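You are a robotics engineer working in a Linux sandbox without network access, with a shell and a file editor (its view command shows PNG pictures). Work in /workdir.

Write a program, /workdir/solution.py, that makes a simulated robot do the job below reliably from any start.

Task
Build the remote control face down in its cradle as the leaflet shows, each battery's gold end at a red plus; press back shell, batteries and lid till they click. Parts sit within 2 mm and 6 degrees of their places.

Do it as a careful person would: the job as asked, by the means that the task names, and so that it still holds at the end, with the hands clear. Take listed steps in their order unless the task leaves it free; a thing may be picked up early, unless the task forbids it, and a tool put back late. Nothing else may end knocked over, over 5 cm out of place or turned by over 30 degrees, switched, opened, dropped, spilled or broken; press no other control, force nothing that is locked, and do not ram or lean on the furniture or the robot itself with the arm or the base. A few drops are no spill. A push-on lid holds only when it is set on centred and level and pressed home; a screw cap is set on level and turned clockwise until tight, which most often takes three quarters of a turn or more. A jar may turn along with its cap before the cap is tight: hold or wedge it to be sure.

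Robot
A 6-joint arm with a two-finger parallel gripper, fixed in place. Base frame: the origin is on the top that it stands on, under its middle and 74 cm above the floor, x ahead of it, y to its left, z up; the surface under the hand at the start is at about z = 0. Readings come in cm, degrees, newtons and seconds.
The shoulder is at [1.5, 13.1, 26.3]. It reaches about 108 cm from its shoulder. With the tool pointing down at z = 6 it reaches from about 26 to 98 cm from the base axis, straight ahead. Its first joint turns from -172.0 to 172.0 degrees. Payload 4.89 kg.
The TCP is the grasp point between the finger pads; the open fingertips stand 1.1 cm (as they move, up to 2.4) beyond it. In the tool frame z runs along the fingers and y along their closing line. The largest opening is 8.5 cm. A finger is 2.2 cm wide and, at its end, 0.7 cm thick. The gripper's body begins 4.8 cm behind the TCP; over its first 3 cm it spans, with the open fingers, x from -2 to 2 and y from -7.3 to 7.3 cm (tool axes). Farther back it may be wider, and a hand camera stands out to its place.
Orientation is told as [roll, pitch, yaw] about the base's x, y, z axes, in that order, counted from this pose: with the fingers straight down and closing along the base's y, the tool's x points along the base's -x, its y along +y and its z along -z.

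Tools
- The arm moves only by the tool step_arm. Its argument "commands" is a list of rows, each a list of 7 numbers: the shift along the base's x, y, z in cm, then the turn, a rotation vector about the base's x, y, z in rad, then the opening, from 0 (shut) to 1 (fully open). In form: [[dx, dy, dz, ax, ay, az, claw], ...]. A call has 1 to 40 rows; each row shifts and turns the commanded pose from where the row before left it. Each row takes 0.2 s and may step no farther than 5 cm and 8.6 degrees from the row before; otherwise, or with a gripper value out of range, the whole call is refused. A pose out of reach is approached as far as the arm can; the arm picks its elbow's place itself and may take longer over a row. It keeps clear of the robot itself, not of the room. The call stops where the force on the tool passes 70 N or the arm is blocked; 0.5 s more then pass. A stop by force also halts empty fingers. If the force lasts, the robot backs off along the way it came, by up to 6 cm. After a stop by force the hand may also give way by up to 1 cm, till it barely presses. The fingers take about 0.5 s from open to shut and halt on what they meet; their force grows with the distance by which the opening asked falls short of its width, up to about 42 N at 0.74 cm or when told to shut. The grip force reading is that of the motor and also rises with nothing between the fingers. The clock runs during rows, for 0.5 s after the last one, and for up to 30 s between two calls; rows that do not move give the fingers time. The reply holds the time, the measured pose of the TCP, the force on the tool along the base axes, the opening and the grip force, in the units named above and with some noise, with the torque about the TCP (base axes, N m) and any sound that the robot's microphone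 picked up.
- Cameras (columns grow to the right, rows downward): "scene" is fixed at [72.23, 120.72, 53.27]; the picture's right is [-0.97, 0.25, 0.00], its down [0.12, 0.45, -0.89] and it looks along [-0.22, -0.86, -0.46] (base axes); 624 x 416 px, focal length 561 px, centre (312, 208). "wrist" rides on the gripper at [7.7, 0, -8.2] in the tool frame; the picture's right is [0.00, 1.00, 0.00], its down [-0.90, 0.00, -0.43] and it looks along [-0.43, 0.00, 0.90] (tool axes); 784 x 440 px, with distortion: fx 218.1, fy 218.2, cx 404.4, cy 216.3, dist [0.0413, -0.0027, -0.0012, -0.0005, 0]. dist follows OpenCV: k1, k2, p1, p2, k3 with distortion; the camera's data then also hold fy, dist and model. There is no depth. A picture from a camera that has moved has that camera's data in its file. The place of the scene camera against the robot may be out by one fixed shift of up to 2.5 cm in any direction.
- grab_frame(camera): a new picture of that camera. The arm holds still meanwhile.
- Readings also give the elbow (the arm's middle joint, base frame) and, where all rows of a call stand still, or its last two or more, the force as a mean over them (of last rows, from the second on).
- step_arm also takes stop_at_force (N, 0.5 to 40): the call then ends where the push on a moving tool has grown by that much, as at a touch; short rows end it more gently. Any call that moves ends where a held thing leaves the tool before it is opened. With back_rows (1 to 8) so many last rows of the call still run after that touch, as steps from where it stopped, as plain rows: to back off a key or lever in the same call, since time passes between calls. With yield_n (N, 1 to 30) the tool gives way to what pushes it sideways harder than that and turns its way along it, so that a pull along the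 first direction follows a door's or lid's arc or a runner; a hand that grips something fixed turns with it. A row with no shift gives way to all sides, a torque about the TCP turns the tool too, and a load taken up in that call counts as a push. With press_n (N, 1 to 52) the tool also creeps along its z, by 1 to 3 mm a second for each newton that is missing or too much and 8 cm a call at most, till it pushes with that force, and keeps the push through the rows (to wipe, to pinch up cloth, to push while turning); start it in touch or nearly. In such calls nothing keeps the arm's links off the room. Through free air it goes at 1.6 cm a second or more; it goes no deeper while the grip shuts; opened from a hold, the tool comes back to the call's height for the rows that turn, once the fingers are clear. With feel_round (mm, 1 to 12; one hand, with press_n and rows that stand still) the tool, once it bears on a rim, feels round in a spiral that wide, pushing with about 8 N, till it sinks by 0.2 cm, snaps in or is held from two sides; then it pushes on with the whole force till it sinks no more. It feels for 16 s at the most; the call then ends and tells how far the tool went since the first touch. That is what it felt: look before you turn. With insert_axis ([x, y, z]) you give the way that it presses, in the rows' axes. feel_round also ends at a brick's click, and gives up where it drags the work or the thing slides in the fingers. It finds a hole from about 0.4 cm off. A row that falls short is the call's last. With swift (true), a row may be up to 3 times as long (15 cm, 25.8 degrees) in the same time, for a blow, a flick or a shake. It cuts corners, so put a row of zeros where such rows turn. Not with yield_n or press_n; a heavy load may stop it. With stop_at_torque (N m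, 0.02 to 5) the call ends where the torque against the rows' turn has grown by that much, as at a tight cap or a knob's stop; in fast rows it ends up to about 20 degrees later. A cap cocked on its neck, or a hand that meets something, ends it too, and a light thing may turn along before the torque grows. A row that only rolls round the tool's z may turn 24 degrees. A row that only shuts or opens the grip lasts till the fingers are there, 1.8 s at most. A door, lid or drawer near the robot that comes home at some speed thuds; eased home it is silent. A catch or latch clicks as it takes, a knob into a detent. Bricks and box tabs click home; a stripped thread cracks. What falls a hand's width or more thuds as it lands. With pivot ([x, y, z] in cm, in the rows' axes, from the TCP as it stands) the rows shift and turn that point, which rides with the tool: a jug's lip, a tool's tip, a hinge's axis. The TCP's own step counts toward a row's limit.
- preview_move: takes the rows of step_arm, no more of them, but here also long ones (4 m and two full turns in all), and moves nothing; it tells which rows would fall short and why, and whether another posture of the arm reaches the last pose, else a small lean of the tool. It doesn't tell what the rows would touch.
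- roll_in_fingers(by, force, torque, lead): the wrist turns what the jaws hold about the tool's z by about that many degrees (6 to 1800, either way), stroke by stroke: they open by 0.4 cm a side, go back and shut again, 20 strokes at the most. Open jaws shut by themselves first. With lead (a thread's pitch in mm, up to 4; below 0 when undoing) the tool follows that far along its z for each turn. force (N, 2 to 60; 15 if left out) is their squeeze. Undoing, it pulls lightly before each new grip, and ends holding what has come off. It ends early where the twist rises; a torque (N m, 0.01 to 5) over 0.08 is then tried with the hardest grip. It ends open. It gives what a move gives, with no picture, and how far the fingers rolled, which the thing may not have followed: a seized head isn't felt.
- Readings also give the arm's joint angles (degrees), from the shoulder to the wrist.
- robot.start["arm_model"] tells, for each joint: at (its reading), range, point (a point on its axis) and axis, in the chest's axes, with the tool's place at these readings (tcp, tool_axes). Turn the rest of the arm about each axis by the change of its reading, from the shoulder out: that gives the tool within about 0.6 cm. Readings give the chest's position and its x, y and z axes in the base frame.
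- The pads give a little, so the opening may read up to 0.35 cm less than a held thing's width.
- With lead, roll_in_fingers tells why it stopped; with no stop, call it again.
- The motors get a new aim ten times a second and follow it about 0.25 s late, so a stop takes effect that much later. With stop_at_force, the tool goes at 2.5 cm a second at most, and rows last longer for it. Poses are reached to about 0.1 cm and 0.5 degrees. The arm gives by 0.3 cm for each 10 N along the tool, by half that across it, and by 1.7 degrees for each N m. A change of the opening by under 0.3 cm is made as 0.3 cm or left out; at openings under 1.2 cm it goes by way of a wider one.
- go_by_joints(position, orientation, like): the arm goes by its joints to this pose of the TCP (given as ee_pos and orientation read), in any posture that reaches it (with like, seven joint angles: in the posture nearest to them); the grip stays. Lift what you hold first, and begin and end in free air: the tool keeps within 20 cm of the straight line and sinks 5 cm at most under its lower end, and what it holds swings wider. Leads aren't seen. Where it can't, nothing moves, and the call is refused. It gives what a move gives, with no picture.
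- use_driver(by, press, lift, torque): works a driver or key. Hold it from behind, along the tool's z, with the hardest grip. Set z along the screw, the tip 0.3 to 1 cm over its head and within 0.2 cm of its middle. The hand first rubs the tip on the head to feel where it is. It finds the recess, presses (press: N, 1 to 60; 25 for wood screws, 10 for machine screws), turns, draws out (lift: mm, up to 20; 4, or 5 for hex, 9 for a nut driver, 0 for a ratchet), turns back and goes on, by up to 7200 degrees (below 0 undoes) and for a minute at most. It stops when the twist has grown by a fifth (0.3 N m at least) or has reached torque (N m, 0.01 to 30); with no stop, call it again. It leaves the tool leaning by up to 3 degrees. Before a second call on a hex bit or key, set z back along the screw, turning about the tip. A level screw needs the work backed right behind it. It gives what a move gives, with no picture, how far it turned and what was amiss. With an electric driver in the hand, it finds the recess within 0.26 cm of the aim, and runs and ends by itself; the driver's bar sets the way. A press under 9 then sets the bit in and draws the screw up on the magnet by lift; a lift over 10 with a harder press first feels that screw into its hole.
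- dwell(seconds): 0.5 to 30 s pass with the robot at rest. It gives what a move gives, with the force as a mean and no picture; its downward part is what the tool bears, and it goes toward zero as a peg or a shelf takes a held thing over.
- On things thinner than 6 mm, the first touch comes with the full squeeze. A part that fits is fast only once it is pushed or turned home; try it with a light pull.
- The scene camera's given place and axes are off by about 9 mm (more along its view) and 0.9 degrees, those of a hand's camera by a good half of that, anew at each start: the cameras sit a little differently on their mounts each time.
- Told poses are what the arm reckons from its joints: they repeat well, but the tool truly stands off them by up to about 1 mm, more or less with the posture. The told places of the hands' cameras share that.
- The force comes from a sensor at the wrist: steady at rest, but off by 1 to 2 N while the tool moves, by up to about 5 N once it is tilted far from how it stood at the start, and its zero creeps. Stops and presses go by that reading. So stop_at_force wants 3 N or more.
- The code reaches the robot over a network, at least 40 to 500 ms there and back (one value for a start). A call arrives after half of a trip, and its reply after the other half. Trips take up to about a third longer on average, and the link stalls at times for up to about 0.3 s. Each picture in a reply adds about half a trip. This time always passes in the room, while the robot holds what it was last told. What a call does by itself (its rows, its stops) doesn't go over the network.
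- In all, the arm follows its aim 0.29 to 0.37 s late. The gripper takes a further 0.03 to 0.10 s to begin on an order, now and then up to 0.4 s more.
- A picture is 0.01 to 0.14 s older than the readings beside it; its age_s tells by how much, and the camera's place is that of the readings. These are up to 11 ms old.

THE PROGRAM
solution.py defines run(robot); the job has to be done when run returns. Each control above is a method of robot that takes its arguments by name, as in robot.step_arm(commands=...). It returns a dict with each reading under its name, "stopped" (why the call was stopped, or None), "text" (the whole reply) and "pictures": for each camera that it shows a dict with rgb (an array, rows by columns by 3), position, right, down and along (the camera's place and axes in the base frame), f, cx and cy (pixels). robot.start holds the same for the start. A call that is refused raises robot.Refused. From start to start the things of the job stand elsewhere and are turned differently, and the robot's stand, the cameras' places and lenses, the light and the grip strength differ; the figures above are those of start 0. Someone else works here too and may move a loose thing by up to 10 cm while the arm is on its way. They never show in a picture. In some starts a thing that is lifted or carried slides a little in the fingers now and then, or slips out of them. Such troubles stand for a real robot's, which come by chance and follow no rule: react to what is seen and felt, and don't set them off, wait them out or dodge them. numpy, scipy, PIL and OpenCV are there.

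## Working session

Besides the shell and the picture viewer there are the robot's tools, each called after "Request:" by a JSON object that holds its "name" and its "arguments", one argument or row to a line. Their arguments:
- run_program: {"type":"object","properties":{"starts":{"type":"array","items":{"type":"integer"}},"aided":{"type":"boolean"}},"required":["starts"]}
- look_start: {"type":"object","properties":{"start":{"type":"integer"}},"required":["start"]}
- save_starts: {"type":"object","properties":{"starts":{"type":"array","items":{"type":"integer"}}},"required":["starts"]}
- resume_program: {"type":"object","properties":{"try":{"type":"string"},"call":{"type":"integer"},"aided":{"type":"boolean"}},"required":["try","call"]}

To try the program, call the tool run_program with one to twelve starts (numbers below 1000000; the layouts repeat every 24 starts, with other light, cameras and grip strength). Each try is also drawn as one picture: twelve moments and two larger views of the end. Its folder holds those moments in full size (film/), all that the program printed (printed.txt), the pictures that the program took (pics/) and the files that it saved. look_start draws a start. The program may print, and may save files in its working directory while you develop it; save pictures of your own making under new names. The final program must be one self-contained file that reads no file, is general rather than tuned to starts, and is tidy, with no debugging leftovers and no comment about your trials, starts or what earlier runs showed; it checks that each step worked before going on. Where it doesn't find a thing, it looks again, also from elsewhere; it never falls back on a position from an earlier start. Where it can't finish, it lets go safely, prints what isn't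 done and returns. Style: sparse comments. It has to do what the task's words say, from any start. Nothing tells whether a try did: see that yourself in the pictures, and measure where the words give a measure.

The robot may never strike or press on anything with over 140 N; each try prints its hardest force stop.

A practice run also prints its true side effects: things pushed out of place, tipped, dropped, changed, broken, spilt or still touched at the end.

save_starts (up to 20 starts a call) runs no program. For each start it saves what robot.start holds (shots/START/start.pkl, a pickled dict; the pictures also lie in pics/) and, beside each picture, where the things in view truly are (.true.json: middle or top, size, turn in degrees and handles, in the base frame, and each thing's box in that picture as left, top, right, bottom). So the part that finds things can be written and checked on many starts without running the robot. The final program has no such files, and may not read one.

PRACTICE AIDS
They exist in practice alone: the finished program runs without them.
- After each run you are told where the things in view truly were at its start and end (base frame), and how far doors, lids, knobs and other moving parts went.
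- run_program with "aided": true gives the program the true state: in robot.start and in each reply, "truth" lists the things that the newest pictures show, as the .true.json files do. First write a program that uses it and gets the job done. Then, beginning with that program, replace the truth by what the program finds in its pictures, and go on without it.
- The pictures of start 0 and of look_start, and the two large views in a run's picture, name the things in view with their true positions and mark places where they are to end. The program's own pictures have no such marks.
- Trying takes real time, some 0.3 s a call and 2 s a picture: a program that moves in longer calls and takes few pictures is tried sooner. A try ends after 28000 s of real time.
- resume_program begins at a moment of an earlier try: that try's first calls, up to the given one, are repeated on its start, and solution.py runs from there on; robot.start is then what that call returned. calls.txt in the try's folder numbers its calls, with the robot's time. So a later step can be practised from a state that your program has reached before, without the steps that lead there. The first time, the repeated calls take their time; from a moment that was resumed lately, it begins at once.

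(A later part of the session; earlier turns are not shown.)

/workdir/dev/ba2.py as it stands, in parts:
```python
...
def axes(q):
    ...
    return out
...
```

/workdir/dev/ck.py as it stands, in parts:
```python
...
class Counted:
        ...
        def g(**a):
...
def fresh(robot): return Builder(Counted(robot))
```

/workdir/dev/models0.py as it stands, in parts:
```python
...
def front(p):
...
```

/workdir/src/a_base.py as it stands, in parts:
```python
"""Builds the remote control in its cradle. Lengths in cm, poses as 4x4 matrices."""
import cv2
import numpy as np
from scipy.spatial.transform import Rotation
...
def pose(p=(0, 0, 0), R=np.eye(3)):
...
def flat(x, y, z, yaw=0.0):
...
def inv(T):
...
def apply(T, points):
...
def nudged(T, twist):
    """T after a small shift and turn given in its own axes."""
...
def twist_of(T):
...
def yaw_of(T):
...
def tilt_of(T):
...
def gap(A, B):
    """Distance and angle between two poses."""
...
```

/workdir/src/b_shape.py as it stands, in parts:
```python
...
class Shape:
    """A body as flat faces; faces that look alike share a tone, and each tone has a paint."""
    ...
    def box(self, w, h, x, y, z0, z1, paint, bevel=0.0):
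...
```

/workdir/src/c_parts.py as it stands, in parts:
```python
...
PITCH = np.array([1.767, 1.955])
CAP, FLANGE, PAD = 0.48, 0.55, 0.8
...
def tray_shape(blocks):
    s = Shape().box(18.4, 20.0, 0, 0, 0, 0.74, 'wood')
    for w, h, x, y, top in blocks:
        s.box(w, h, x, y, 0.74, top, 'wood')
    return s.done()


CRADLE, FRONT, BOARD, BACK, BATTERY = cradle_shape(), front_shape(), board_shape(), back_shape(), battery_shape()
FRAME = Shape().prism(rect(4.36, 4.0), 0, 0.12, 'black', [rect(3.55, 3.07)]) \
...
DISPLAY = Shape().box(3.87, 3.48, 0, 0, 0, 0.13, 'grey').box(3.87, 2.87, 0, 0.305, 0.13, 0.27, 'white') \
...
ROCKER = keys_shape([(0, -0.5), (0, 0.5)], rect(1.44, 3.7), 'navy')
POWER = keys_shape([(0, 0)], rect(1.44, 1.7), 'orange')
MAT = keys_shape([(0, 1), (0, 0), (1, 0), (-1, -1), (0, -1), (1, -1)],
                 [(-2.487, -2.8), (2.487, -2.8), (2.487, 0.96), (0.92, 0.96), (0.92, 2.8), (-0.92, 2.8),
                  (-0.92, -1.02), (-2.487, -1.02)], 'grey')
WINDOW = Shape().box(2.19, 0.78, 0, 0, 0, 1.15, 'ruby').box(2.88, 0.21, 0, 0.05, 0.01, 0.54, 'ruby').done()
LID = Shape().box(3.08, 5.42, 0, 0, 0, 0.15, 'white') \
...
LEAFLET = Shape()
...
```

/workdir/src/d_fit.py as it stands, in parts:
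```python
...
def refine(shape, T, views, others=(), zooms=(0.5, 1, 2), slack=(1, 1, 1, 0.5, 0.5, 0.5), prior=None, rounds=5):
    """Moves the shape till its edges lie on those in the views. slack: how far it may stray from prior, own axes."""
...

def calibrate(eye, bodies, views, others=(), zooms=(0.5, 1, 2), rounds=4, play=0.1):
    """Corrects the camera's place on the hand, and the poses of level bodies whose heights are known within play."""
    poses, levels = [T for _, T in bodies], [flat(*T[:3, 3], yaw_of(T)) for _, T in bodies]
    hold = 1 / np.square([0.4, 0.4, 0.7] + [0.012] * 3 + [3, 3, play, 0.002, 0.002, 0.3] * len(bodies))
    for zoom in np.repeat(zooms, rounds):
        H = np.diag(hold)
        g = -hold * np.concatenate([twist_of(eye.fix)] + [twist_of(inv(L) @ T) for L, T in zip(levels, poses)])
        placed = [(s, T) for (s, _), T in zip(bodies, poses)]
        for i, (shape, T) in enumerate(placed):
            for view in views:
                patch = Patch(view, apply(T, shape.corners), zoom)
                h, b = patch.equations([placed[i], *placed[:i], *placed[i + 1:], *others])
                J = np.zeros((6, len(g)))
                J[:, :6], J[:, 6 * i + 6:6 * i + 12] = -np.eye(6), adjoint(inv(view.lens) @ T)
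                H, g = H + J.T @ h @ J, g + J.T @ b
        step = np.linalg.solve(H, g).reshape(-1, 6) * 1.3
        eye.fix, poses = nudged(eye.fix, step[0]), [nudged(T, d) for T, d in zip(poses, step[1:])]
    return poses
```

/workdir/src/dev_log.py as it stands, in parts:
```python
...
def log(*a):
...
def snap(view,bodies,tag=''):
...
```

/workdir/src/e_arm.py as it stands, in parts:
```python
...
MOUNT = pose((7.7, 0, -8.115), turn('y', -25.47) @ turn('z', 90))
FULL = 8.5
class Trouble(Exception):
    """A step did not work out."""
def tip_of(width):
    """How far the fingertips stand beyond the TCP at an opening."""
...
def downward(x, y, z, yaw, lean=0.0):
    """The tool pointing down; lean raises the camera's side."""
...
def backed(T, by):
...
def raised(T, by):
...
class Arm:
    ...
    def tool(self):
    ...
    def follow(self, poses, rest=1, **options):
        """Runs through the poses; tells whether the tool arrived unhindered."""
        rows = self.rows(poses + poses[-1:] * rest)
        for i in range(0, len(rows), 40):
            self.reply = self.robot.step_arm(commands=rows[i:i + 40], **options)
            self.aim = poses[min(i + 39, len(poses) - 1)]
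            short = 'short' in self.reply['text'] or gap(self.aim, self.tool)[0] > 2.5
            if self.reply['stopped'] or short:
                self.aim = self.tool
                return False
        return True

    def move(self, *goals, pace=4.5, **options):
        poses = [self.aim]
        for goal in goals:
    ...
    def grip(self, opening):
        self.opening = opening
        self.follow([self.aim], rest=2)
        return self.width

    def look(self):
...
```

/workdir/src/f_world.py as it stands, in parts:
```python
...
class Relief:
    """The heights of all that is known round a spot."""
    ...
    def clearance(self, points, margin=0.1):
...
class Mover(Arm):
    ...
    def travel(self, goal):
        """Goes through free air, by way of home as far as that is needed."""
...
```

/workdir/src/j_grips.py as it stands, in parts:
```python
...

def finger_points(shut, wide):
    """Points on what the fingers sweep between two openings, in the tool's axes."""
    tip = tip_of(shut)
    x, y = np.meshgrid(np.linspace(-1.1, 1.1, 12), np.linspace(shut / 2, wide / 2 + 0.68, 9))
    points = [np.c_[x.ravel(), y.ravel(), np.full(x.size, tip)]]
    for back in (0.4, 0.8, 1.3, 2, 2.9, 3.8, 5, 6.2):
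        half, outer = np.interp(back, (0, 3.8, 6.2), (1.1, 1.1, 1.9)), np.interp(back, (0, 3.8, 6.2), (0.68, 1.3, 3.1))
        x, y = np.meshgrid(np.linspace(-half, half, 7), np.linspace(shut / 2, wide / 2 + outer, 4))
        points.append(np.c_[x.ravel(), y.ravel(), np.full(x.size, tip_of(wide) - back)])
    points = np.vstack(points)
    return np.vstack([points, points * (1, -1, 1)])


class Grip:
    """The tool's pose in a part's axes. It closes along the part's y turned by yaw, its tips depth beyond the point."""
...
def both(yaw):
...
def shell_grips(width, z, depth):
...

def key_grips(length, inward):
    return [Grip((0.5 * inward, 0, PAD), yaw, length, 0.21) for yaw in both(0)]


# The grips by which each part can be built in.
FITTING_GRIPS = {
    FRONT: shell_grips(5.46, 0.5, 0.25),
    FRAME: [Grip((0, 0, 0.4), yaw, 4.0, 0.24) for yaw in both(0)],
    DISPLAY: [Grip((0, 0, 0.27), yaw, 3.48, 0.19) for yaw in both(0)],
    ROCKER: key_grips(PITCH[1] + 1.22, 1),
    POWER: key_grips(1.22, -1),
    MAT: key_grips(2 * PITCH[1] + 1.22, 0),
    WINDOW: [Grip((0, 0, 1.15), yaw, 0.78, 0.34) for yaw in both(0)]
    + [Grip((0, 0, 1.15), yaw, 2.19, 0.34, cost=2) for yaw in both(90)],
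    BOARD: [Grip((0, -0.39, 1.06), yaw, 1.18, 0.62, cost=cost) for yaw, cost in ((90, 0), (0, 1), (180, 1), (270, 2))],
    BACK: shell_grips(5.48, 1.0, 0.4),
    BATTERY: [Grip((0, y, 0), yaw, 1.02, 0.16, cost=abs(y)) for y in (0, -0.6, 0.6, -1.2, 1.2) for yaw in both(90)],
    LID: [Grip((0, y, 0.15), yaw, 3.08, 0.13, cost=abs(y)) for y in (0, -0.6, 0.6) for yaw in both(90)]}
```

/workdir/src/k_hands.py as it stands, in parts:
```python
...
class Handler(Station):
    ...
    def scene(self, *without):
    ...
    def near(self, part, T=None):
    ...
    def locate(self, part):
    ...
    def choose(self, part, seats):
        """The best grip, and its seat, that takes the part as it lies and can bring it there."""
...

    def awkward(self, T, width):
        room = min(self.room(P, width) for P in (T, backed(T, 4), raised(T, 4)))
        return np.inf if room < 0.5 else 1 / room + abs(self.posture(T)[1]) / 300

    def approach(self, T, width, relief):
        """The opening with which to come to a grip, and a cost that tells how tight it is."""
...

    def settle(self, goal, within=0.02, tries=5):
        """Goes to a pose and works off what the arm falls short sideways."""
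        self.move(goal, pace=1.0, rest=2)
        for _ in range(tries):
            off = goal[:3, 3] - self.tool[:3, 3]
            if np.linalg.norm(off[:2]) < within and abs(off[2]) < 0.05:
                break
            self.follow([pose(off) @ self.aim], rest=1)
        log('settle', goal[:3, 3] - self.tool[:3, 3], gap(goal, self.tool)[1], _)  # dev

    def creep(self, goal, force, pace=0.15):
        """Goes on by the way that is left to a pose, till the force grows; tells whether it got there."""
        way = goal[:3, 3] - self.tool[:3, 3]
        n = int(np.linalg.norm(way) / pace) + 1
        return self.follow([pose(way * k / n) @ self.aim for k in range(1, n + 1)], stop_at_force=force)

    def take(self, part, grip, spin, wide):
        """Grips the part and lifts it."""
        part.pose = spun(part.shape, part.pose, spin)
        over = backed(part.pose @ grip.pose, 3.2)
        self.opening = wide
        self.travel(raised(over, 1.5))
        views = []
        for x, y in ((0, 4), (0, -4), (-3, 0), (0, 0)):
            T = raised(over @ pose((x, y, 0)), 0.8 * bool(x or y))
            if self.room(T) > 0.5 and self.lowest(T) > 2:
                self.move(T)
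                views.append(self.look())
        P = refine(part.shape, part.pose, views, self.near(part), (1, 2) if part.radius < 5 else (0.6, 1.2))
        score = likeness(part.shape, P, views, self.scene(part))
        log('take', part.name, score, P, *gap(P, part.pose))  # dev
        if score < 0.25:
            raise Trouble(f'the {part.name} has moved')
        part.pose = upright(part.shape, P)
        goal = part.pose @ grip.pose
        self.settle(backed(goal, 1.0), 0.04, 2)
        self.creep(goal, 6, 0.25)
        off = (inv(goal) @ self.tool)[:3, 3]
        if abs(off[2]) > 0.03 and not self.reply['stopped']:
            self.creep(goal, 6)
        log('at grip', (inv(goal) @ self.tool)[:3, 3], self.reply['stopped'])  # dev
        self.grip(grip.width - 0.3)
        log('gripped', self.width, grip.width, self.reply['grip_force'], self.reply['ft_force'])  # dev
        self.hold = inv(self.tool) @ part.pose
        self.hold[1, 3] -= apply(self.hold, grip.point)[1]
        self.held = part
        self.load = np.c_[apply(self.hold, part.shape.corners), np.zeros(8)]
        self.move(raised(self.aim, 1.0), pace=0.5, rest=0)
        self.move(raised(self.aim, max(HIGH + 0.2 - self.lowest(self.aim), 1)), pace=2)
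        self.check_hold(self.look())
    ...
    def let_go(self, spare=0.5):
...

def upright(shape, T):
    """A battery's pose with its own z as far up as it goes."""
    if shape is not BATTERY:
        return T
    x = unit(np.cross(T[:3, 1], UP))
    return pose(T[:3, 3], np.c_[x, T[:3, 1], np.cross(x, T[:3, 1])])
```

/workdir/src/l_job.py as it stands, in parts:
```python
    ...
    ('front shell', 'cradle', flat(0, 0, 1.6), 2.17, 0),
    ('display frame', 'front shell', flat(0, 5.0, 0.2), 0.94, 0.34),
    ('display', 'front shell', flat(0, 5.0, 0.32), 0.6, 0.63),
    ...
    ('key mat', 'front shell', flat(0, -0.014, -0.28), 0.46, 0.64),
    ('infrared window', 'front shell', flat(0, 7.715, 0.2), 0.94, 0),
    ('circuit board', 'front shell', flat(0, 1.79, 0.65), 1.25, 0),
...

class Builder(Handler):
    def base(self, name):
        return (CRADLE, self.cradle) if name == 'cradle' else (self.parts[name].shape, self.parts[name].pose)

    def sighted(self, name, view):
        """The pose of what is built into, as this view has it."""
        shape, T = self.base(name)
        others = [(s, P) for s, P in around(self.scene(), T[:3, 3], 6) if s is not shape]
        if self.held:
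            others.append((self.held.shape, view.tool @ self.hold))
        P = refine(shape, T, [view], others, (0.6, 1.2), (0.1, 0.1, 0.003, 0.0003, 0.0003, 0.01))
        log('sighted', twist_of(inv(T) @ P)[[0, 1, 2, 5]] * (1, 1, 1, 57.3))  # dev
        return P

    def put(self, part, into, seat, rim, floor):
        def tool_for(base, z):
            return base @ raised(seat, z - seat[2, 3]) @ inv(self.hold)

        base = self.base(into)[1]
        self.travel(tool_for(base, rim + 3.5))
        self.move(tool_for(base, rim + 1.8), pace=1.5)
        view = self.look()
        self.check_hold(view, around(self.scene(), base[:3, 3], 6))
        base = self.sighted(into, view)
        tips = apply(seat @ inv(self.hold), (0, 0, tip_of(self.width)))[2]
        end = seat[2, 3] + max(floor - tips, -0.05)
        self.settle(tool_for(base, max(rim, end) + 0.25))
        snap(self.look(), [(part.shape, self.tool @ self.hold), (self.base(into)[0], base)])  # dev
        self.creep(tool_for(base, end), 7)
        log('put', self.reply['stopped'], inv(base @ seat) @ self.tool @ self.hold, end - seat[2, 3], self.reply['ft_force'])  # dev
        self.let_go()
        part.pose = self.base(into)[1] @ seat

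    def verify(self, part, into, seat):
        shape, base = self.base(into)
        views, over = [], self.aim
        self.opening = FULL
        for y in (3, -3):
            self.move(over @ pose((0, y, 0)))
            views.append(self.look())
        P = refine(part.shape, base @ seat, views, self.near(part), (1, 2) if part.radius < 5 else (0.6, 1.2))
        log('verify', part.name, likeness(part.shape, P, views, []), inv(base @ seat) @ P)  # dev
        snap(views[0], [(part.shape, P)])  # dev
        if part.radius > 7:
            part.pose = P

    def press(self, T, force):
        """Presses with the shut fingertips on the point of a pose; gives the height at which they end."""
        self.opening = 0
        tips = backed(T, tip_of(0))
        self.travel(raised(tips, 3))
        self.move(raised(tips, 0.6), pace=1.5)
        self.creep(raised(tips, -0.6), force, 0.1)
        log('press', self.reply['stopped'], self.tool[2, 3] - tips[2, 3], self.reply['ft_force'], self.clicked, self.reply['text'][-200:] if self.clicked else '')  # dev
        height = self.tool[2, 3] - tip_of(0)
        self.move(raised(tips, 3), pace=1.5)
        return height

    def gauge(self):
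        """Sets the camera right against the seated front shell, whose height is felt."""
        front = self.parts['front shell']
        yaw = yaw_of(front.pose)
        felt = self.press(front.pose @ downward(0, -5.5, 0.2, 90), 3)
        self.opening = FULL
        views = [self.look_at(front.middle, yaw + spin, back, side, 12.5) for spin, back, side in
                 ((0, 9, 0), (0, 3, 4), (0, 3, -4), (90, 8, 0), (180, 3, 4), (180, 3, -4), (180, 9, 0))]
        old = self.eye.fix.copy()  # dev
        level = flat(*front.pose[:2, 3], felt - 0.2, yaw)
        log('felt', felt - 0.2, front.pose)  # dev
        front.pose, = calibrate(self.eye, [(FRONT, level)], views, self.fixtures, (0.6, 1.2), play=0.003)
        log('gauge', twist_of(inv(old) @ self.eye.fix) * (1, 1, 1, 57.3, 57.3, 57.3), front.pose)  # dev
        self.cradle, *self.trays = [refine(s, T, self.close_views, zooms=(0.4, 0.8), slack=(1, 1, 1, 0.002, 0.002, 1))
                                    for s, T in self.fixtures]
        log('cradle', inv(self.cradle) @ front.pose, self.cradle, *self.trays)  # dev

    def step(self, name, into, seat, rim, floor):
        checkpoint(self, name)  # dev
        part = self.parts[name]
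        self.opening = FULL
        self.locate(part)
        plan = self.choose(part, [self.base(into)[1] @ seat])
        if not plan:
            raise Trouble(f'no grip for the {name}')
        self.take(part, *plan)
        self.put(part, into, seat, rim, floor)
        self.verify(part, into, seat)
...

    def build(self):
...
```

```bash
cd /workdir
python - <<'E'
p='/workdir/src/e_arm.py'; s=open(p).read()
s=s.replace("""                self.aim = self.tool
                return False
        return True
""","""                self.aim = self.tool
                return False
        if rest and np.linalg.norm(self.reply['ft_force']) < 4:
            self.aim = nudged(self.aim, 0.5 * twist_of(inv(self.aim) @ self.tool))
        return True
""")
s=s.replace("""        self.opening = opening
        self.follow([self.aim], rest=2)
""","""        self.opening = opening
        self.follow([self.aim] * 3, rest=0)
""")
open(p,'w').write(s)

p='/workdir/src/j_grips.py'; s=open(p).read()
a=s.index("def key_grips")
s=s[:a]+'''def key_grips(length, inward):
    return [Grip((0.5 * inward, 0, FLANGE), yaw, length, 0.33) for yaw in both(0)]


# The grips by which each part can be built in. The rounded tips hold only from 0.25 below an edge.
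FITTING_GRIPS = {
    FRONT: shell_grips(5.46, 0.5, 0.25),
    FRAME: [Grip((0, 0, 0.4), yaw, 4.0, 0.34) for yaw in both(0)],
    DISPLAY: [Grip((0, 0, 0.13), yaw, 3.48, 0.32) for yaw in both(0)],
    ROCKER: key_grips(3.7, 1),
    POWER: key_grips(1.7, -1),
    MAT: key_grips(5.6, 0),
    WINDOW: [Grip((0, 0, 1.15), yaw, 0.78, 0.55) for yaw in both(0)],
    BOARD: [Grip((0, -0.39, 1.06), yaw, 1.18, 0.62, cost=cost) for yaw, cost in ((90, 0), (0, 1), (180, 1), (270, 2))],
    BACK: shell_grips(5.48, 1.0, 0.4),
    BATTERY: [Grip((0, y, 0), yaw, 1.02, 0.29, cost=abs(y)) for y in (0, -0.6, 0.6, -1.2, 1.2) for yaw in both(90)],
    LID: [Grip((0, y, 0.15), yaw, 3.08, 0.33, cost=abs(y)) for y in (0, -0.6, 0.6) for yaw in both(90)]}

# Pairs of faces by which a part can be moved or turned over: their middle, the yaw of a grip, the width, a cost.
FACES = {
    FRONT: [((0, y, 0.6), 90, 5.46, abs(y) / 3) for y in range(-6, 7, 2)],
    FRAME: [((0, 0, 0.35), 0, 4.0, 0), ((0, 0, 0.35), 90, 4.36, 0)],
    DISPLAY: [((0, 0, 0.1), 0, 3.48, 0), ((0, 0, 0.1), 90, 3.87, 0)],
    ROCKER: [((x, 0, 0.52), 0, 3.7, abs(x)) for x in (0, -0.45, 0.45)] + [((0, 0, 0.52), 90, 1.44, 0)]
    + [((x, 0, 0.15), 0, PITCH[1] + 1.2, 1 + abs(x)) for x in (0, -0.4, 0.4)],
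    POWER: [((0, 0, 0.52), 0, 1.7, 0), ((0, 0, 0.52), 90, 1.44, 0), ((0, 0, 0.15), 0, 1.2, 1), ((0, 0, 0.15), 90, 1.28, 1)],
    MAT: [((0, 0, 0.52), 0, 5.6, 0), ((0, -1.9, 0.52), 90, 4.97, 0), ((1.75, -0.92, 0.52), 0, 3.76, 0.5),
          ((0.78, 0, 0.52), 90, 3.41, 0.5), ((0, 1.9, 0.52), 90, 1.84, 1), ((-1.7, -1.91, 0.52), 0, 1.78, 1)],
    WINDOW: [((0, 0, z), 0, 0.78, 0) for z in (0.6, 0.9)] + [((0, 0.05, 0.28), 90, 2.88, 0.5), ((0, 0, 0.95), 90, 2.19, 0.5)],
    BOARD: [((0, -0.39, 0.7), yaw, 1.18, 0) for yaw in (0, 90)] + [((0, 0, 0.1), 90, 4.59, 0.5)],
    BACK: [((0, y, 1.0), 90, 5.48, abs(y) / 3) for y in range(-6, 7, 2)],
    BATTERY: [((0, y, 0), 90, 1.02, abs(y) / 2) for y in (0, -0.8, 0.8, -1.5, 1.5)] + [((0, 0.05, 0), 0, 4.385, 1.5)],
    LID: [((0, 0, 0.1), 90, 3.08, 0), ((0, 0, 0.1), 0, 5.42, 0.5)]}


def shifting_grips(shape):
    return [Grip(point, side, width, depth, lean, shift, cost + 0.1 / depth + abs(shift))
            for point, yaw, width, cost in FACES[shape] for side in both(yaw) for lean in range(-180, 180, 10)
            for depth in (0.6, 0.4, 0.28) for shift in (0, -0.4, 0.4, -0.8, 0.8)]
'''
s=s.replace("""    x, y = np.meshgrid(np.linspace(-1.1, 1.1, 12), np.linspace(shut / 2, wide / 2 + 0.68, 9))
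    points = [np.c_[x.ravel(), y.ravel(), np.full(x.size, tip)]]
    for back in (0.4, 0.8, 1.3, 2, 2.9, 3.8, 5, 6.2):
""","""    x, y = np.meshgrid(np.linspace(-0.98, 0.98, 11), np.linspace(shut / 2 + 0.1, wide / 2 + 0.58, 9))
    points = [np.c_[x.ravel(), y.ravel(), np.full(x.size, tip)]]
    for back in (0.15, 0.4, 0.8, 1.3, 2, 2.9, 3.8, 5, 6.2):
""").replace("np.full(x.size, tip_of(wide) - back)","np.full(x.size, tip - back)")
s=s.replace('''def finger_points(shut, wide):
    """Points on what the fingers sweep between two openings, in the tool's axes."""
''','''@cache
def finger_points(shut, wide):
    """Points on what the fingers sweep between two openings, in the tool's axes."""
''')
open(p,'w').write(s)
p='/workdir/src/a_base.py'; s=open(p).read()
s=s.replace("import cv2\n","from functools import cache\n\nimport cv2\n")
open(p,'w').write(s)

p='/workdir/src/k_hands.py'; s=open(p).read()
a=s.index("    def settle(self"); b=s.index("    def creep(")
s=s[:a]+'''    def settle(self, goal, within=0.025, tries=12):
        """Goes to a pose as exactly as it can: each axis sticks by up to 0.1, anew after each excursion."""
        self.move(goal, pace=1.0, rest=2)
        for k in range(tries):
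            off = goal[:3, 3] - self.tool[:3, 3]
            wrong = np.abs(off) > np.array([1, 1, 2]) * within * (1 + k / tries)
            if not wrong.any():
                break
            target = pose(np.where(wrong, goal[:3, 3], self.aim[:3, 3]), goal[:3, :3])
            away = wrong * (np.abs(off) < 0.07) * np.r_[np.sign(off[:2]), 1] * (0.13 + 0.025 * (k % 4))
            self.follow([pose(away) @ target] * 2 * int(away.any()) + [target])
        log('settle', goal[:3, 3] - self.tool[:3, 3], gap(goal, self.tool)[1], k)  # dev

'''+s[b:]
s=s.replace("""        P = refine(part.shape, part.pose, views, self.near(part), (1, 2) if part.radius < 5 else (0.6, 1.2))
        score""","""        P = fit(part, part.pose, views, self.near(part))
        score""")
s=s.replace("self.settle(backed(goal, 1.0), 0.04, 2)","self.settle(backed(goal, 1.0), 0.05, 3)").replace("grip.width - 0.3","grip.width - 0.25")
s=s.replace("""        if abs(off[2]) > 0.03 and not self.reply['stopped']:
            self.creep(goal, 6)
""","""        if not self.reply['stopped']:
            self.settle(goal, 0.04 if abs(off[2]) < 0.04 else 0.02, 0 if abs(off[2]) < 0.04 else 1) if False else None
            self.level_with(goal)
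""").replace("            self.settle(goal, 0.04 if abs(off[2]) < 0.04 else 0.02, 0 if abs(off[2]) < 0.04 else 1) if False else None\n","").replace("        off = (inv(goal) @ self.tool)[:3, 3]\n","")
s=s.replace("    def take(self, part","""    def level_with(self, goal):
        for k in range(5):
            off = goal[2, 3] - self.tool[2, 3]
            if abs(off) < 0.03:
                break
            target = raised(self.aim, off)
            self.follow([raised(target, 0.14 + 0.03 * k)] * 2 + [target])

    def take(self, part""")
s=s.replace("    def awkward(self","""    def parking(self, part):
        \"\"\"A free spot on the table, well within reach.\"\"\"
        bodies = self.scene(part)
        corners = [(inv(T), s) for s, T in bodies if s is not LEAFLET]

        def merit(p):
            free = min(np.linalg.norm(q - np.clip(q, s.low, s.high)) for q, s in ((apply(B, p), s) for B, s in corners))
            return min(free - part.radius, 8) - 0.2 * abs(np.linalg.norm((p - self.shoulder)[:2]) - 56)

        return max(apply(self.cradle, [(x, y, 0) for x in range(-28, 30, 3) for y in range(-28, -12, 3)]), key=merit)

    def choose_shift(self, part):
        \"\"\"A grip for a part that lies badly, and the tool's pose for setting it down as upright as can be.\"\"\"
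        spot = self.parking(part)
        here, there = Relief(self.scene(part), part.middle), Relief(self.scene(part), spot, 24, 5)
        outward = np.degrees(np.arctan2(spot[1], spot[0]))
        best = np.inf, None
        for grip in sorted(shifting_grips(part.shape), key=lambda g: g.cost):
            T = part.pose @ grip.pose
            if T[2, 2] > -0.5 or grip.cost > best[0]:
                continue
            wide, cost = self.approach(T, grip.width, here)
            cost += grip.cost + 3 * (1 + T[2, 2])
            if cost > best[0]:
                continue
            hold = inv(grip.pose)
            for lean in range(-40, 70, 5):
                tilt = tilt_of(downward(0, 0, 0, 0, lean) @ hold)
                price = cost + tilt / 15 + 4 * (tilt > 30) + 8 * (tilt > 97) + abs(lean) / 60
                for yaw in outward + np.array([90, -90, 0, 180]) if price < best[0] else ():
                    P = downward(0, 0, 0, yaw, lean)
                    P[:3, 3] = spot - apply(P @ hold, part.shape.middle)
                    P = raised(P, 0.05 - apply(P @ hold, part.shape.a)[:, 2].min())
                    drop = max(0.1 - there.clearance(apply(P, finger_points(grip.width, grip.width + 0.7))), 0)
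                    P = raised(P, drop)
                    full = price + 2 * drop + self.awkward(P, wide)
                    if full < best[0]:
                        best = full, (grip, wide, P)
        log('shift', best[0], best[1] and (part.pose @ best[1][0].pose, best[1][2], best[1][2] @ inv(best[1][0].pose)))  # dev
        return best[1]

    def shift(self, part):
        plan = self.choose_shift(part)
        if not plan:
            raise Trouble(f'there is no way to grip the {part.name}')
        grip, wide, goal = plan
        self.take(part, grip, 0, wide)
        self.travel(raised(goal, HIGH))
        self.move(raised(goal, 0.8), pace=1.5)
        self.creep(goal, 4)
        self.let_go(0.7)

    def awkward(self""")
s=s.replace("def upright(shape, T):",'''def fit(part, T, views, others):
    """The part's exact pose from one that is nearly right; what lies nearly level is taken to lie level."""
    zooms = (1, 2) if part.radius < 5 else (0.6, 1.2)
    T = upright(part.shape, refine(part.shape, T, views, others, zooms))
    if tilt_of(T) < (1.2 if part.radius > 5 else 5.5):
        level = pose(apply(T, part.shape.middle)) @ flat(0, 0, 0, yaw_of(T)) @ pose(-part.shape.middle)
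        T = refine(part.shape, level, views, others, zooms[1:], (1, 1, 1, 1e-4, 1e-4, 1))
    return T


def upright(shape, T):''')
s=s.replace("        part.pose = upright(part.shape, P)\n        goal","        part.pose = P\n        goal")
open(p,'w').write(s)

p='/workdir/src/d_fit.py'; s=open(p).read()
s=s.replace('''rounds=4, play=0.1):
    """Corrects the camera's place on the hand, and the poses of level bodies whose heights are known within play."""''','''rounds=4):
    """Corrects the camera's place on the hand together with the poses of some level (shape, pose) bodies."""''').replace("[3, 3, play, 0.002, 0.002, 0.3]","[3, 3, 0.1, 1e-4, 1e-4, 0.3]")
open(p,'w').write(s)

p='/workdir/src/l_job.py'; s=open(p).read()
a=s.index("        level = flat(*front.pose[:2, 3], felt"); b=s.index("        log('cradle'")
s=s[:a]+'''        front.pose, = calibrate(self.eye, [(FRONT, front.pose)], views, self.fixtures, (0.6, 1.2))
        rise = felt - 0.2 - front.pose[2, 3]
        self.eye.fix = inv(MOUNT) @ pose((0, 0, -rise)) @ MOUNT @ self.eye.fix
        front.pose = refine(FRONT, raised(front.pose, rise), views, self.fixtures, (1.2,), LEVEL)
        log('gauge', rise, twist_of(inv(old) @ self.eye.fix) * (1, 1, 1, 57.3, 57.3, 57.3), front.pose)  # dev
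        self.cradle, *self.trays = [refine(s, flat(*T[:2, 3], 0, yaw_of(T)), self.close_views, (), (0.4, 0.8), LEVEL)
                                    for s, T in self.fixtures]
'''+s[b:]
s=s.replace("""        plan = self.choose(part, [self.base(into)[1] @ seat])
        if not plan:
            raise Trouble(f'no grip for the {name}')
""","""        while not (plan := self.choose(part, [self.base(into)[1] @ seat])):
            self.shift(part)
            self.opening = FULL
            self.locate(part)
""")
s=s.replace("0.94, 0.34),","0.94, 0.3),").replace("flat(0, 7.715, 0.2), 0.94, 0)","flat(0, 7.715, 0.2), 0.94, 0.63)")
s=s.replace("(0.1, 0.1, 0.003, 0.0003, 0.0003, 0.01))","(0.1, 0.1, 1e-3, 1e-4, 1e-4, 0.01))")
s=s.replace("""        self.settle(tool_for(base, max(rim, end) + 0.25))
        snap(self.look(), [(part.shape, self.tool @ self.hold), (self.base(into)[0], base)])  # dev
        self.creep(tool_for(base, end), 7)
""","""        self.settle(tool_for(base, max(rim, end) + 0.2))
        self.creep(raised(self.tool, tool_for(base, end)[2, 3] - self.tool[2, 3]), 7)
        snap(self.look(), [(part.shape, self.tool @ self.hold), (self.base(into)[0], base)])  # dev
""")
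s=s.replace("class Builder(Handler):","LEVEL = (1, 1, 1e-3, 1e-4, 1e-4, 1)\n\n\nclass Builder(Handler):")
s=s.replace("log('press', self.reply['stopped'],","log('press', bool(self.reply['stopped']),").replace("log('put', self.reply['stopped'],","log('put', bool(self.reply['stopped']),")
open(p,'w').write(s)
p='/workdir/src/c_parts.py'; s=open(p).read()
s=s.replace("Shape().box(18.4, 20.0, 0, 0, 0, 0.74, 'wood')","Shape().box(18.4, 20.0, 0, 0, 0, 0.8, 'wood')").replace("s.box(w, h, x, y, 0.74, top, 'wood')","s.box(w, h, x, y, 0.8, top, 'wood')")
open(p,'w').write(s)
E
cat > solution.py <<'E'
import sys; sys.path.insert(0,'/workdir/dev')
from ck import *
def run(robot): fresh(robot).build()
E
python -c "import solution"
```

```text
(no output)
```

Request:
{"name": "run_program", "arguments": {
  "starts": [24],
  "aided": true
}}

```text
start 24: the program crashed; ended at 633 s after 469 calls; force stops 0; side effects: none; picture: runs/020_start24/film.png
truly, at the start (base frame, cm): front shell middle [54.9, 52.3, 0.6], turned 115.0 degrees; display frame middle [75.5, 41.1, 1.7], turned -138.0 degrees; display middle [70.2, 46.4, 1.7], turned -133.0 degrees; key mat middle [49.6, -0.7, 0.4], turned -86.0 degrees; temperature rocker middle [45.6, 42.7, 0.4], turned -23.0 degrees; power key middle [86.7, 50.7, 0.4], turned 141.0 degrees; infrared window middle [29.1, 20.0, 0.6], turned 19.0 degrees; circuit board middle [50.6, 15.6, 2.1], turned -144.0 degrees; back shell middle [74.5, 57.9, 0.8], turned -119.0 degrees; black battery middle [40.7, 15.6, 1.5], turned 28.0 degrees; black battery middle [34.6, 29.8, 0.5], turned 65.0 degrees; battery lid middle [44.3, 7.2, 1.7], turned -142.0 degrees; parts board middle [44.7, 14.8, 0.8], turned -142.0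 degrees; remote control leaflet middle [76.6, 12.1, 13.3], turned -129.0 degrees; clogged filter middle [29.3, 5.4, 0.8], turned -45.0 degrees; black thumb nut middle [19.4, -2.4, 5.0], turned -135.0 degrees
truly, at the end (base frame, cm): front shell middle [55.8, 30.5, 2.2], turned -135.0 degrees; display frame middle [75.8, 40.9, 1.7], turned -139.0 degrees; display middle [59.2, 27.0, 2.0], turned -134.0 degrees; key mat middle [55.8, 30.5, 1.8], turned -135.0 degrees; power key middle [55.9, 27.8, 1.8], turned -134.0 degrees; circuit board middle [57.2, 29.2, 2.7], turned -134.0 degrees; back shell middle [55.8, 30.5, 3.3], turned -135.0 degrees; black battery middle [46.9, 10.4, 1.3], turned 62.0 degrees; black battery middle [34.6, 29.8, 0.5], turned 65.0 degrees; battery lid middle [44.3, 7.2, 1.7], turned -142.0 degrees; parts board middle [44.7, 14.8, 0.8], turned -142.0 degrees; clogged filter middle [29.3, 5.4, 0.8], turned -45.0 degrees; remote control leaflet middle [76.6, 12.1, 13.3], turned -129.0 degrees; parts board middle [68.0, 41.3, 0.8], turned -135.0 degrees; black thumb nut middle [19.4, -2.4, 5.0], turned -135.0 degrees; grille middle [12.3, -9.5, 3.9], turned -135.0 degrees
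Traceback (most recent call last):
  File "solution.py", line 3, in run
    def run(robot): fresh(robot).build()
                    ~~~~~~~~~~~~~~~~~~^^
  File "/workdir/src/l_job.py", line 124, in build
    self.step(*step)
    ~~~~~~~~~^^^^^^^
  File "/workdir/src/l_job.py", line 105, in step
    self.locate(part)
    ~~~~~~~~~~~^^^^^^
  File "/workdir/src/k_hands.py", line 52, in locate
    raise Trouble(f'the {part.name} is not to be found')
e_arm.Trouble: the first battery is not to be found
```

```bash
cd /workdir && cat $(ls -d runs/* | tail -1)/log.txt | tr '\n' '~' | sed 's/~  snap/ #/g' | tr '~' '\n' | cut -c1-170
```

```text
== checkpoint front_shell call 27
inspect front shell .95 (54.87 52.37 -.09 y115.0 t0.7)
take front shell .81 (54.90 52.39 -.10 y114.9 t0.0) .04 .67
settle [.01 .00 -.03] .16 0
at grip [-.02 .00 -.02] None
gripped 5.48 5.46 18.90 [-.40 -.40 .50]
hold .50 [-.69 .00 .07] [-.02 -.02 .00] # 1
hold .64 [.65 -.24 -.02] [.00 -.01 -.02] # 2
sighted [-.01 .00 .00 .07]
settle [.02 -.02 -.02] .38 2 # 3
put False (-.01 -.04 -.04 y-.3 t0.2) -.05 [-.60 .70 1.80]
verify front shell .91 (.00 -.04 -.08 y-.2 t0.2) # 4
press True .15 [.10 .70 .80] False 
gauge .29 [.02 .16 -.11 .65 -.01 -.07] (55.79 30.52 1.62 y-135.1 t0.0)
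cradle (.00 .01 1.62 y-.1 t0.0) (55.79 30.53 .00 y-134.9 t0.0) (44.71 14.99 .00 y-142.3 t0.0) (67.89 41.66 .00 y-134.7 t0.0)
== checkpoint display_frame call 82
inspect display frame .57 (75.50 41.24 1.54 y42.3 t0.9)
take display frame .49 (75.47 41.17 1.58 y-137.8 t0.0) .08 .87
settle [.01 .05 -.06] .18 0
at grip [-.02 .01 -.05] None
gripped 3.72 4.00 .10 [-.20 -.50 -.50]
hold -.38 [4.88 .18 .45] [-.01 -.15 .06] # 5
hold -.22 [-3.23 -8.42 -.63] [-.10 -.01 -.08] # 6
sighted [.07 .01 .00 .10]
settle [.00 -.02 .04] .23 3 # 7
put False (-.05 .00 .10 y-.1 t0.2) .03 [-.60 .30 2.30]
verify display frame -.15 (.11 -.02 .16 y-.5 t8.5) # 8
== checkpoint display call 124
inspect display .81 (70.17 46.53 1.64 y-132.7 t0.1)
take display .77 (70.17 46.49 1.56 y-132.7 t0.0) .09 .10
settle [.00 -.01 .00] .17 0
at grip [-.04 .03 .02] None
gripped 3.48 3.48 19.60 [.20 -.30 -.50]
hold .52 [.57 1.32 .25] [-.05 .02 -.05] # 9
hold .49 [.55 -.59 .17] [.02 -.01 -.06] # 10
sighted [.07 .04 .00 .15]
settle [-.02 .00 .02] .40 0 # 11
put False (-.04 .00 .68 y-.3 t0.3) .60 [-.80 .10 .10]
verify display .51 (.05 -.13 -.19 y1.9 t1.8) # 12
== checkpoint rocker call 158
inspect rocker .62 (45.55 42.76 .10 y-22.5 t1.1)
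take rocker .61 (45.53 42.75 .01 y157.6 t0.0) .10 1.09
settle [-.05 -.05 -.01] .12 1
at grip [-.02 -.07 -.03] None
gripped 3.64 3.70 8.20 [-.60 .00 .20]
hold .53 [-.52 4.27 -1.37] [-.03 .00 -.01] # 13
hold .17 [.47 -6.43 .66] [-.08 .00 -.04] # 14
sighted [.07 .02 .00 .11]
settle [.02 .01 .06] .07 6 # 15
put False (.01 -.01 .77 y0.1 t0.1) .70 [.20 -.10 .20]
verify rocker .43 (.07 .01 .05 y-.7 t2.0) # 16
== checkpoint power_key call 199
inspect power key .86 (86.70 50.88 .07 y-39.0 t0.7)
shift 1.00 [(86.44 50.57 2.71 y48.4 t169.3) (36.45 46.47 2.69 y51.9 t170.0) (36.68 46.77 .05 y-38.1 t0.0)]
take power key .79 (86.63 50.79 .06 y-38.6 t0.0) .12 .81
settle [.01 -.03 -.07] .36 0
at grip [.03 -.02 -.03] None
gripped 1.44 1.44 15.10 [-.10 .00 .40]
hold .17 [-.33 -.07 -.08] [.02 .00 -.11] # 17
inspect power key .81 (36.77 46.90 .01 y-38.2 t0.7)
take power key .84 (36.75 46.93 -.02 y142.1 t0.0) .05 .77
settle [.00 .00 .08] .42 0
at grip [-.01 .01 -.01] None
gripped 1.48 1.70 2.00 [-.70 -.70 -.60]
hold .17 [-1.43 4.81 10.52] [-.17 .15 -.03] # 18
hold .08 [-1.44 -2.52 5.23] [.05 .04 -.05] # 19
sighted [.13 .05 .00 -.10]
settle [-.01 -.02 .02] .39 5 # 20
put False (-.03 .02 .87 y0.0 t0.4) .63 [-.60 -.70 3.50]
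verify power key .36 (.13 .05 .10 y0.4 t5.9) # 21
== checkpoint key_mat call 265
inspect key mat .76 (49.59 -.68 -.10 y-85.6 t0.4)
shift .84 [(47.71 -.83 2.25 y-55.1 t179.6) (35.51 45.27 2.39 y0.0 t180.0) (36.68 46.77 .05 y-38.1 t0.0)]
take key mat .61 (49.61 -.69 -.10 y-85.8 t0.0) .03 .40
settle [.01 -.01 .00] .31 0
at grip [-.01 .02 .03] None
gripped 4.96 4.97 9.00 [-.20 -.20 .20]
hold .25 [-.32 .21 .25] [-.11 .00 -.02] # 22
inspect key mat .72 (36.65 46.82 .03 y-38.2 t1.4)
take key mat .74 (36.70 46.79 .01 y-38.1 t0.0) .07 1.42
settle [.02 -.02 -.02] .22 0
at grip [-.05 .03 -.03] None
gripped 5.60 5.60 14.30 [-.90 -.60 2.50]
hold .26 [.28 .88 .31] [-.09 .00 .02] # 23
hold .23 [.33 -1.23 .15] [-.05 .02 .06] # 24
sighted [.07 -.02 .00 .33]
settle [.00 .02 .04] .25 1 # 25
put False (-.01 .01 .63 y-.2 t0.1) .58 [.00 .80 -.10]
verify key mat .47 (.09 .00 .10 y-.2 t1.6) # 26
== checkpoint infrared_window call 337
inspect infrared window .76 (29.07 19.98 .05 y18.8 t0.6)
take infrared window .71 (29.06 19.97 .04 y-161.3 t0.0) .02 .62
settle [-.02 -.02 .04] .11 1
at grip [-.04 .03 -.02] None
gripped .80 .78 40.90 [-1.10 -.30 -.60]
hold .04 [-.19 3.28 1.86] [-.06 .04 .02] # 27
hold .00 [.63 .70 .37] [-.03 -.02 .00] # 28
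sighted [.17 .15 .00 -.13]
settle [.00 .01 -.04] .40 0 # 29
put True (-.01 .02 .72 y-.2 t0.3) -.05 [-.60 .10 1.40]
verify infrared window .54 (.28 .29 .26 y5.2 t19.8) # 30
== checkpoint circuit_board call 372
inspect circuit board .83 (50.58 15.68 1.63 y-144.4 t0.8)
take circuit board .66 (50.62 15.67 1.59 y-144.3 t0.0) .05 .84
settle [-.04 .03 .04] .24 0
at grip [.06 .04 .07] None
gripped 1.20 1.18 23.20 [-.30 .00 -.30]
hold .42 [-.24 1.14 .05] [-.06 -.01 .03] # 31
hold .37 [-1.05 -1.51 .23] [.09 -.03 -.07] # 32
sighted [.00 -.01 .00 .38]
settle [.03 -.01 -.03] .15 5 # 33
put False (-.05 .01 .07 y0.1 t0.0) -.05 [-1.40 -.30 3.00]
verify circuit board .79 (-.10 .02 -.05 y1.0 t0.1) # 34
== checkpoint back_shell call 416
inspect back shell .86 (74.44 58.03 .06 y-118.8 t0.3)
take back shell .85 (74.45 57.98 .12 y-118.8 t0.0) .08 .33
settle [.01 -.01 -.03] .12 0
at grip [-.03 .05 .02] None
gripped 5.52 5.48 20.20 [-1.00 .20 -1.20]
hold .59 [.27 .90 .36] [-.05 -.01 .05] # 35
hold .59 [.51 -.18 .01] [-.01 -.01 .03] # 36
sighted [.00 .00 .00 .00]
settle [-.01 -.02 .05] .40 5 # 37
put False (-.06 .06 .23 y0.3 t0.4) -.05 [-.30 .30 3.20]
verify back shell .85 (-.05 .01 .26 y0.4 t1.9) # 38
press False -.10 [-1.10 -1.10 11.80] False 
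verify back shell .87 (-.04 -.03 .25 y0.7 t1.7) # 39
== checkpoint first_battery call 463
inspect first battery -.45 (41.98 14.82 2.10 y68.6 t37.5)
```

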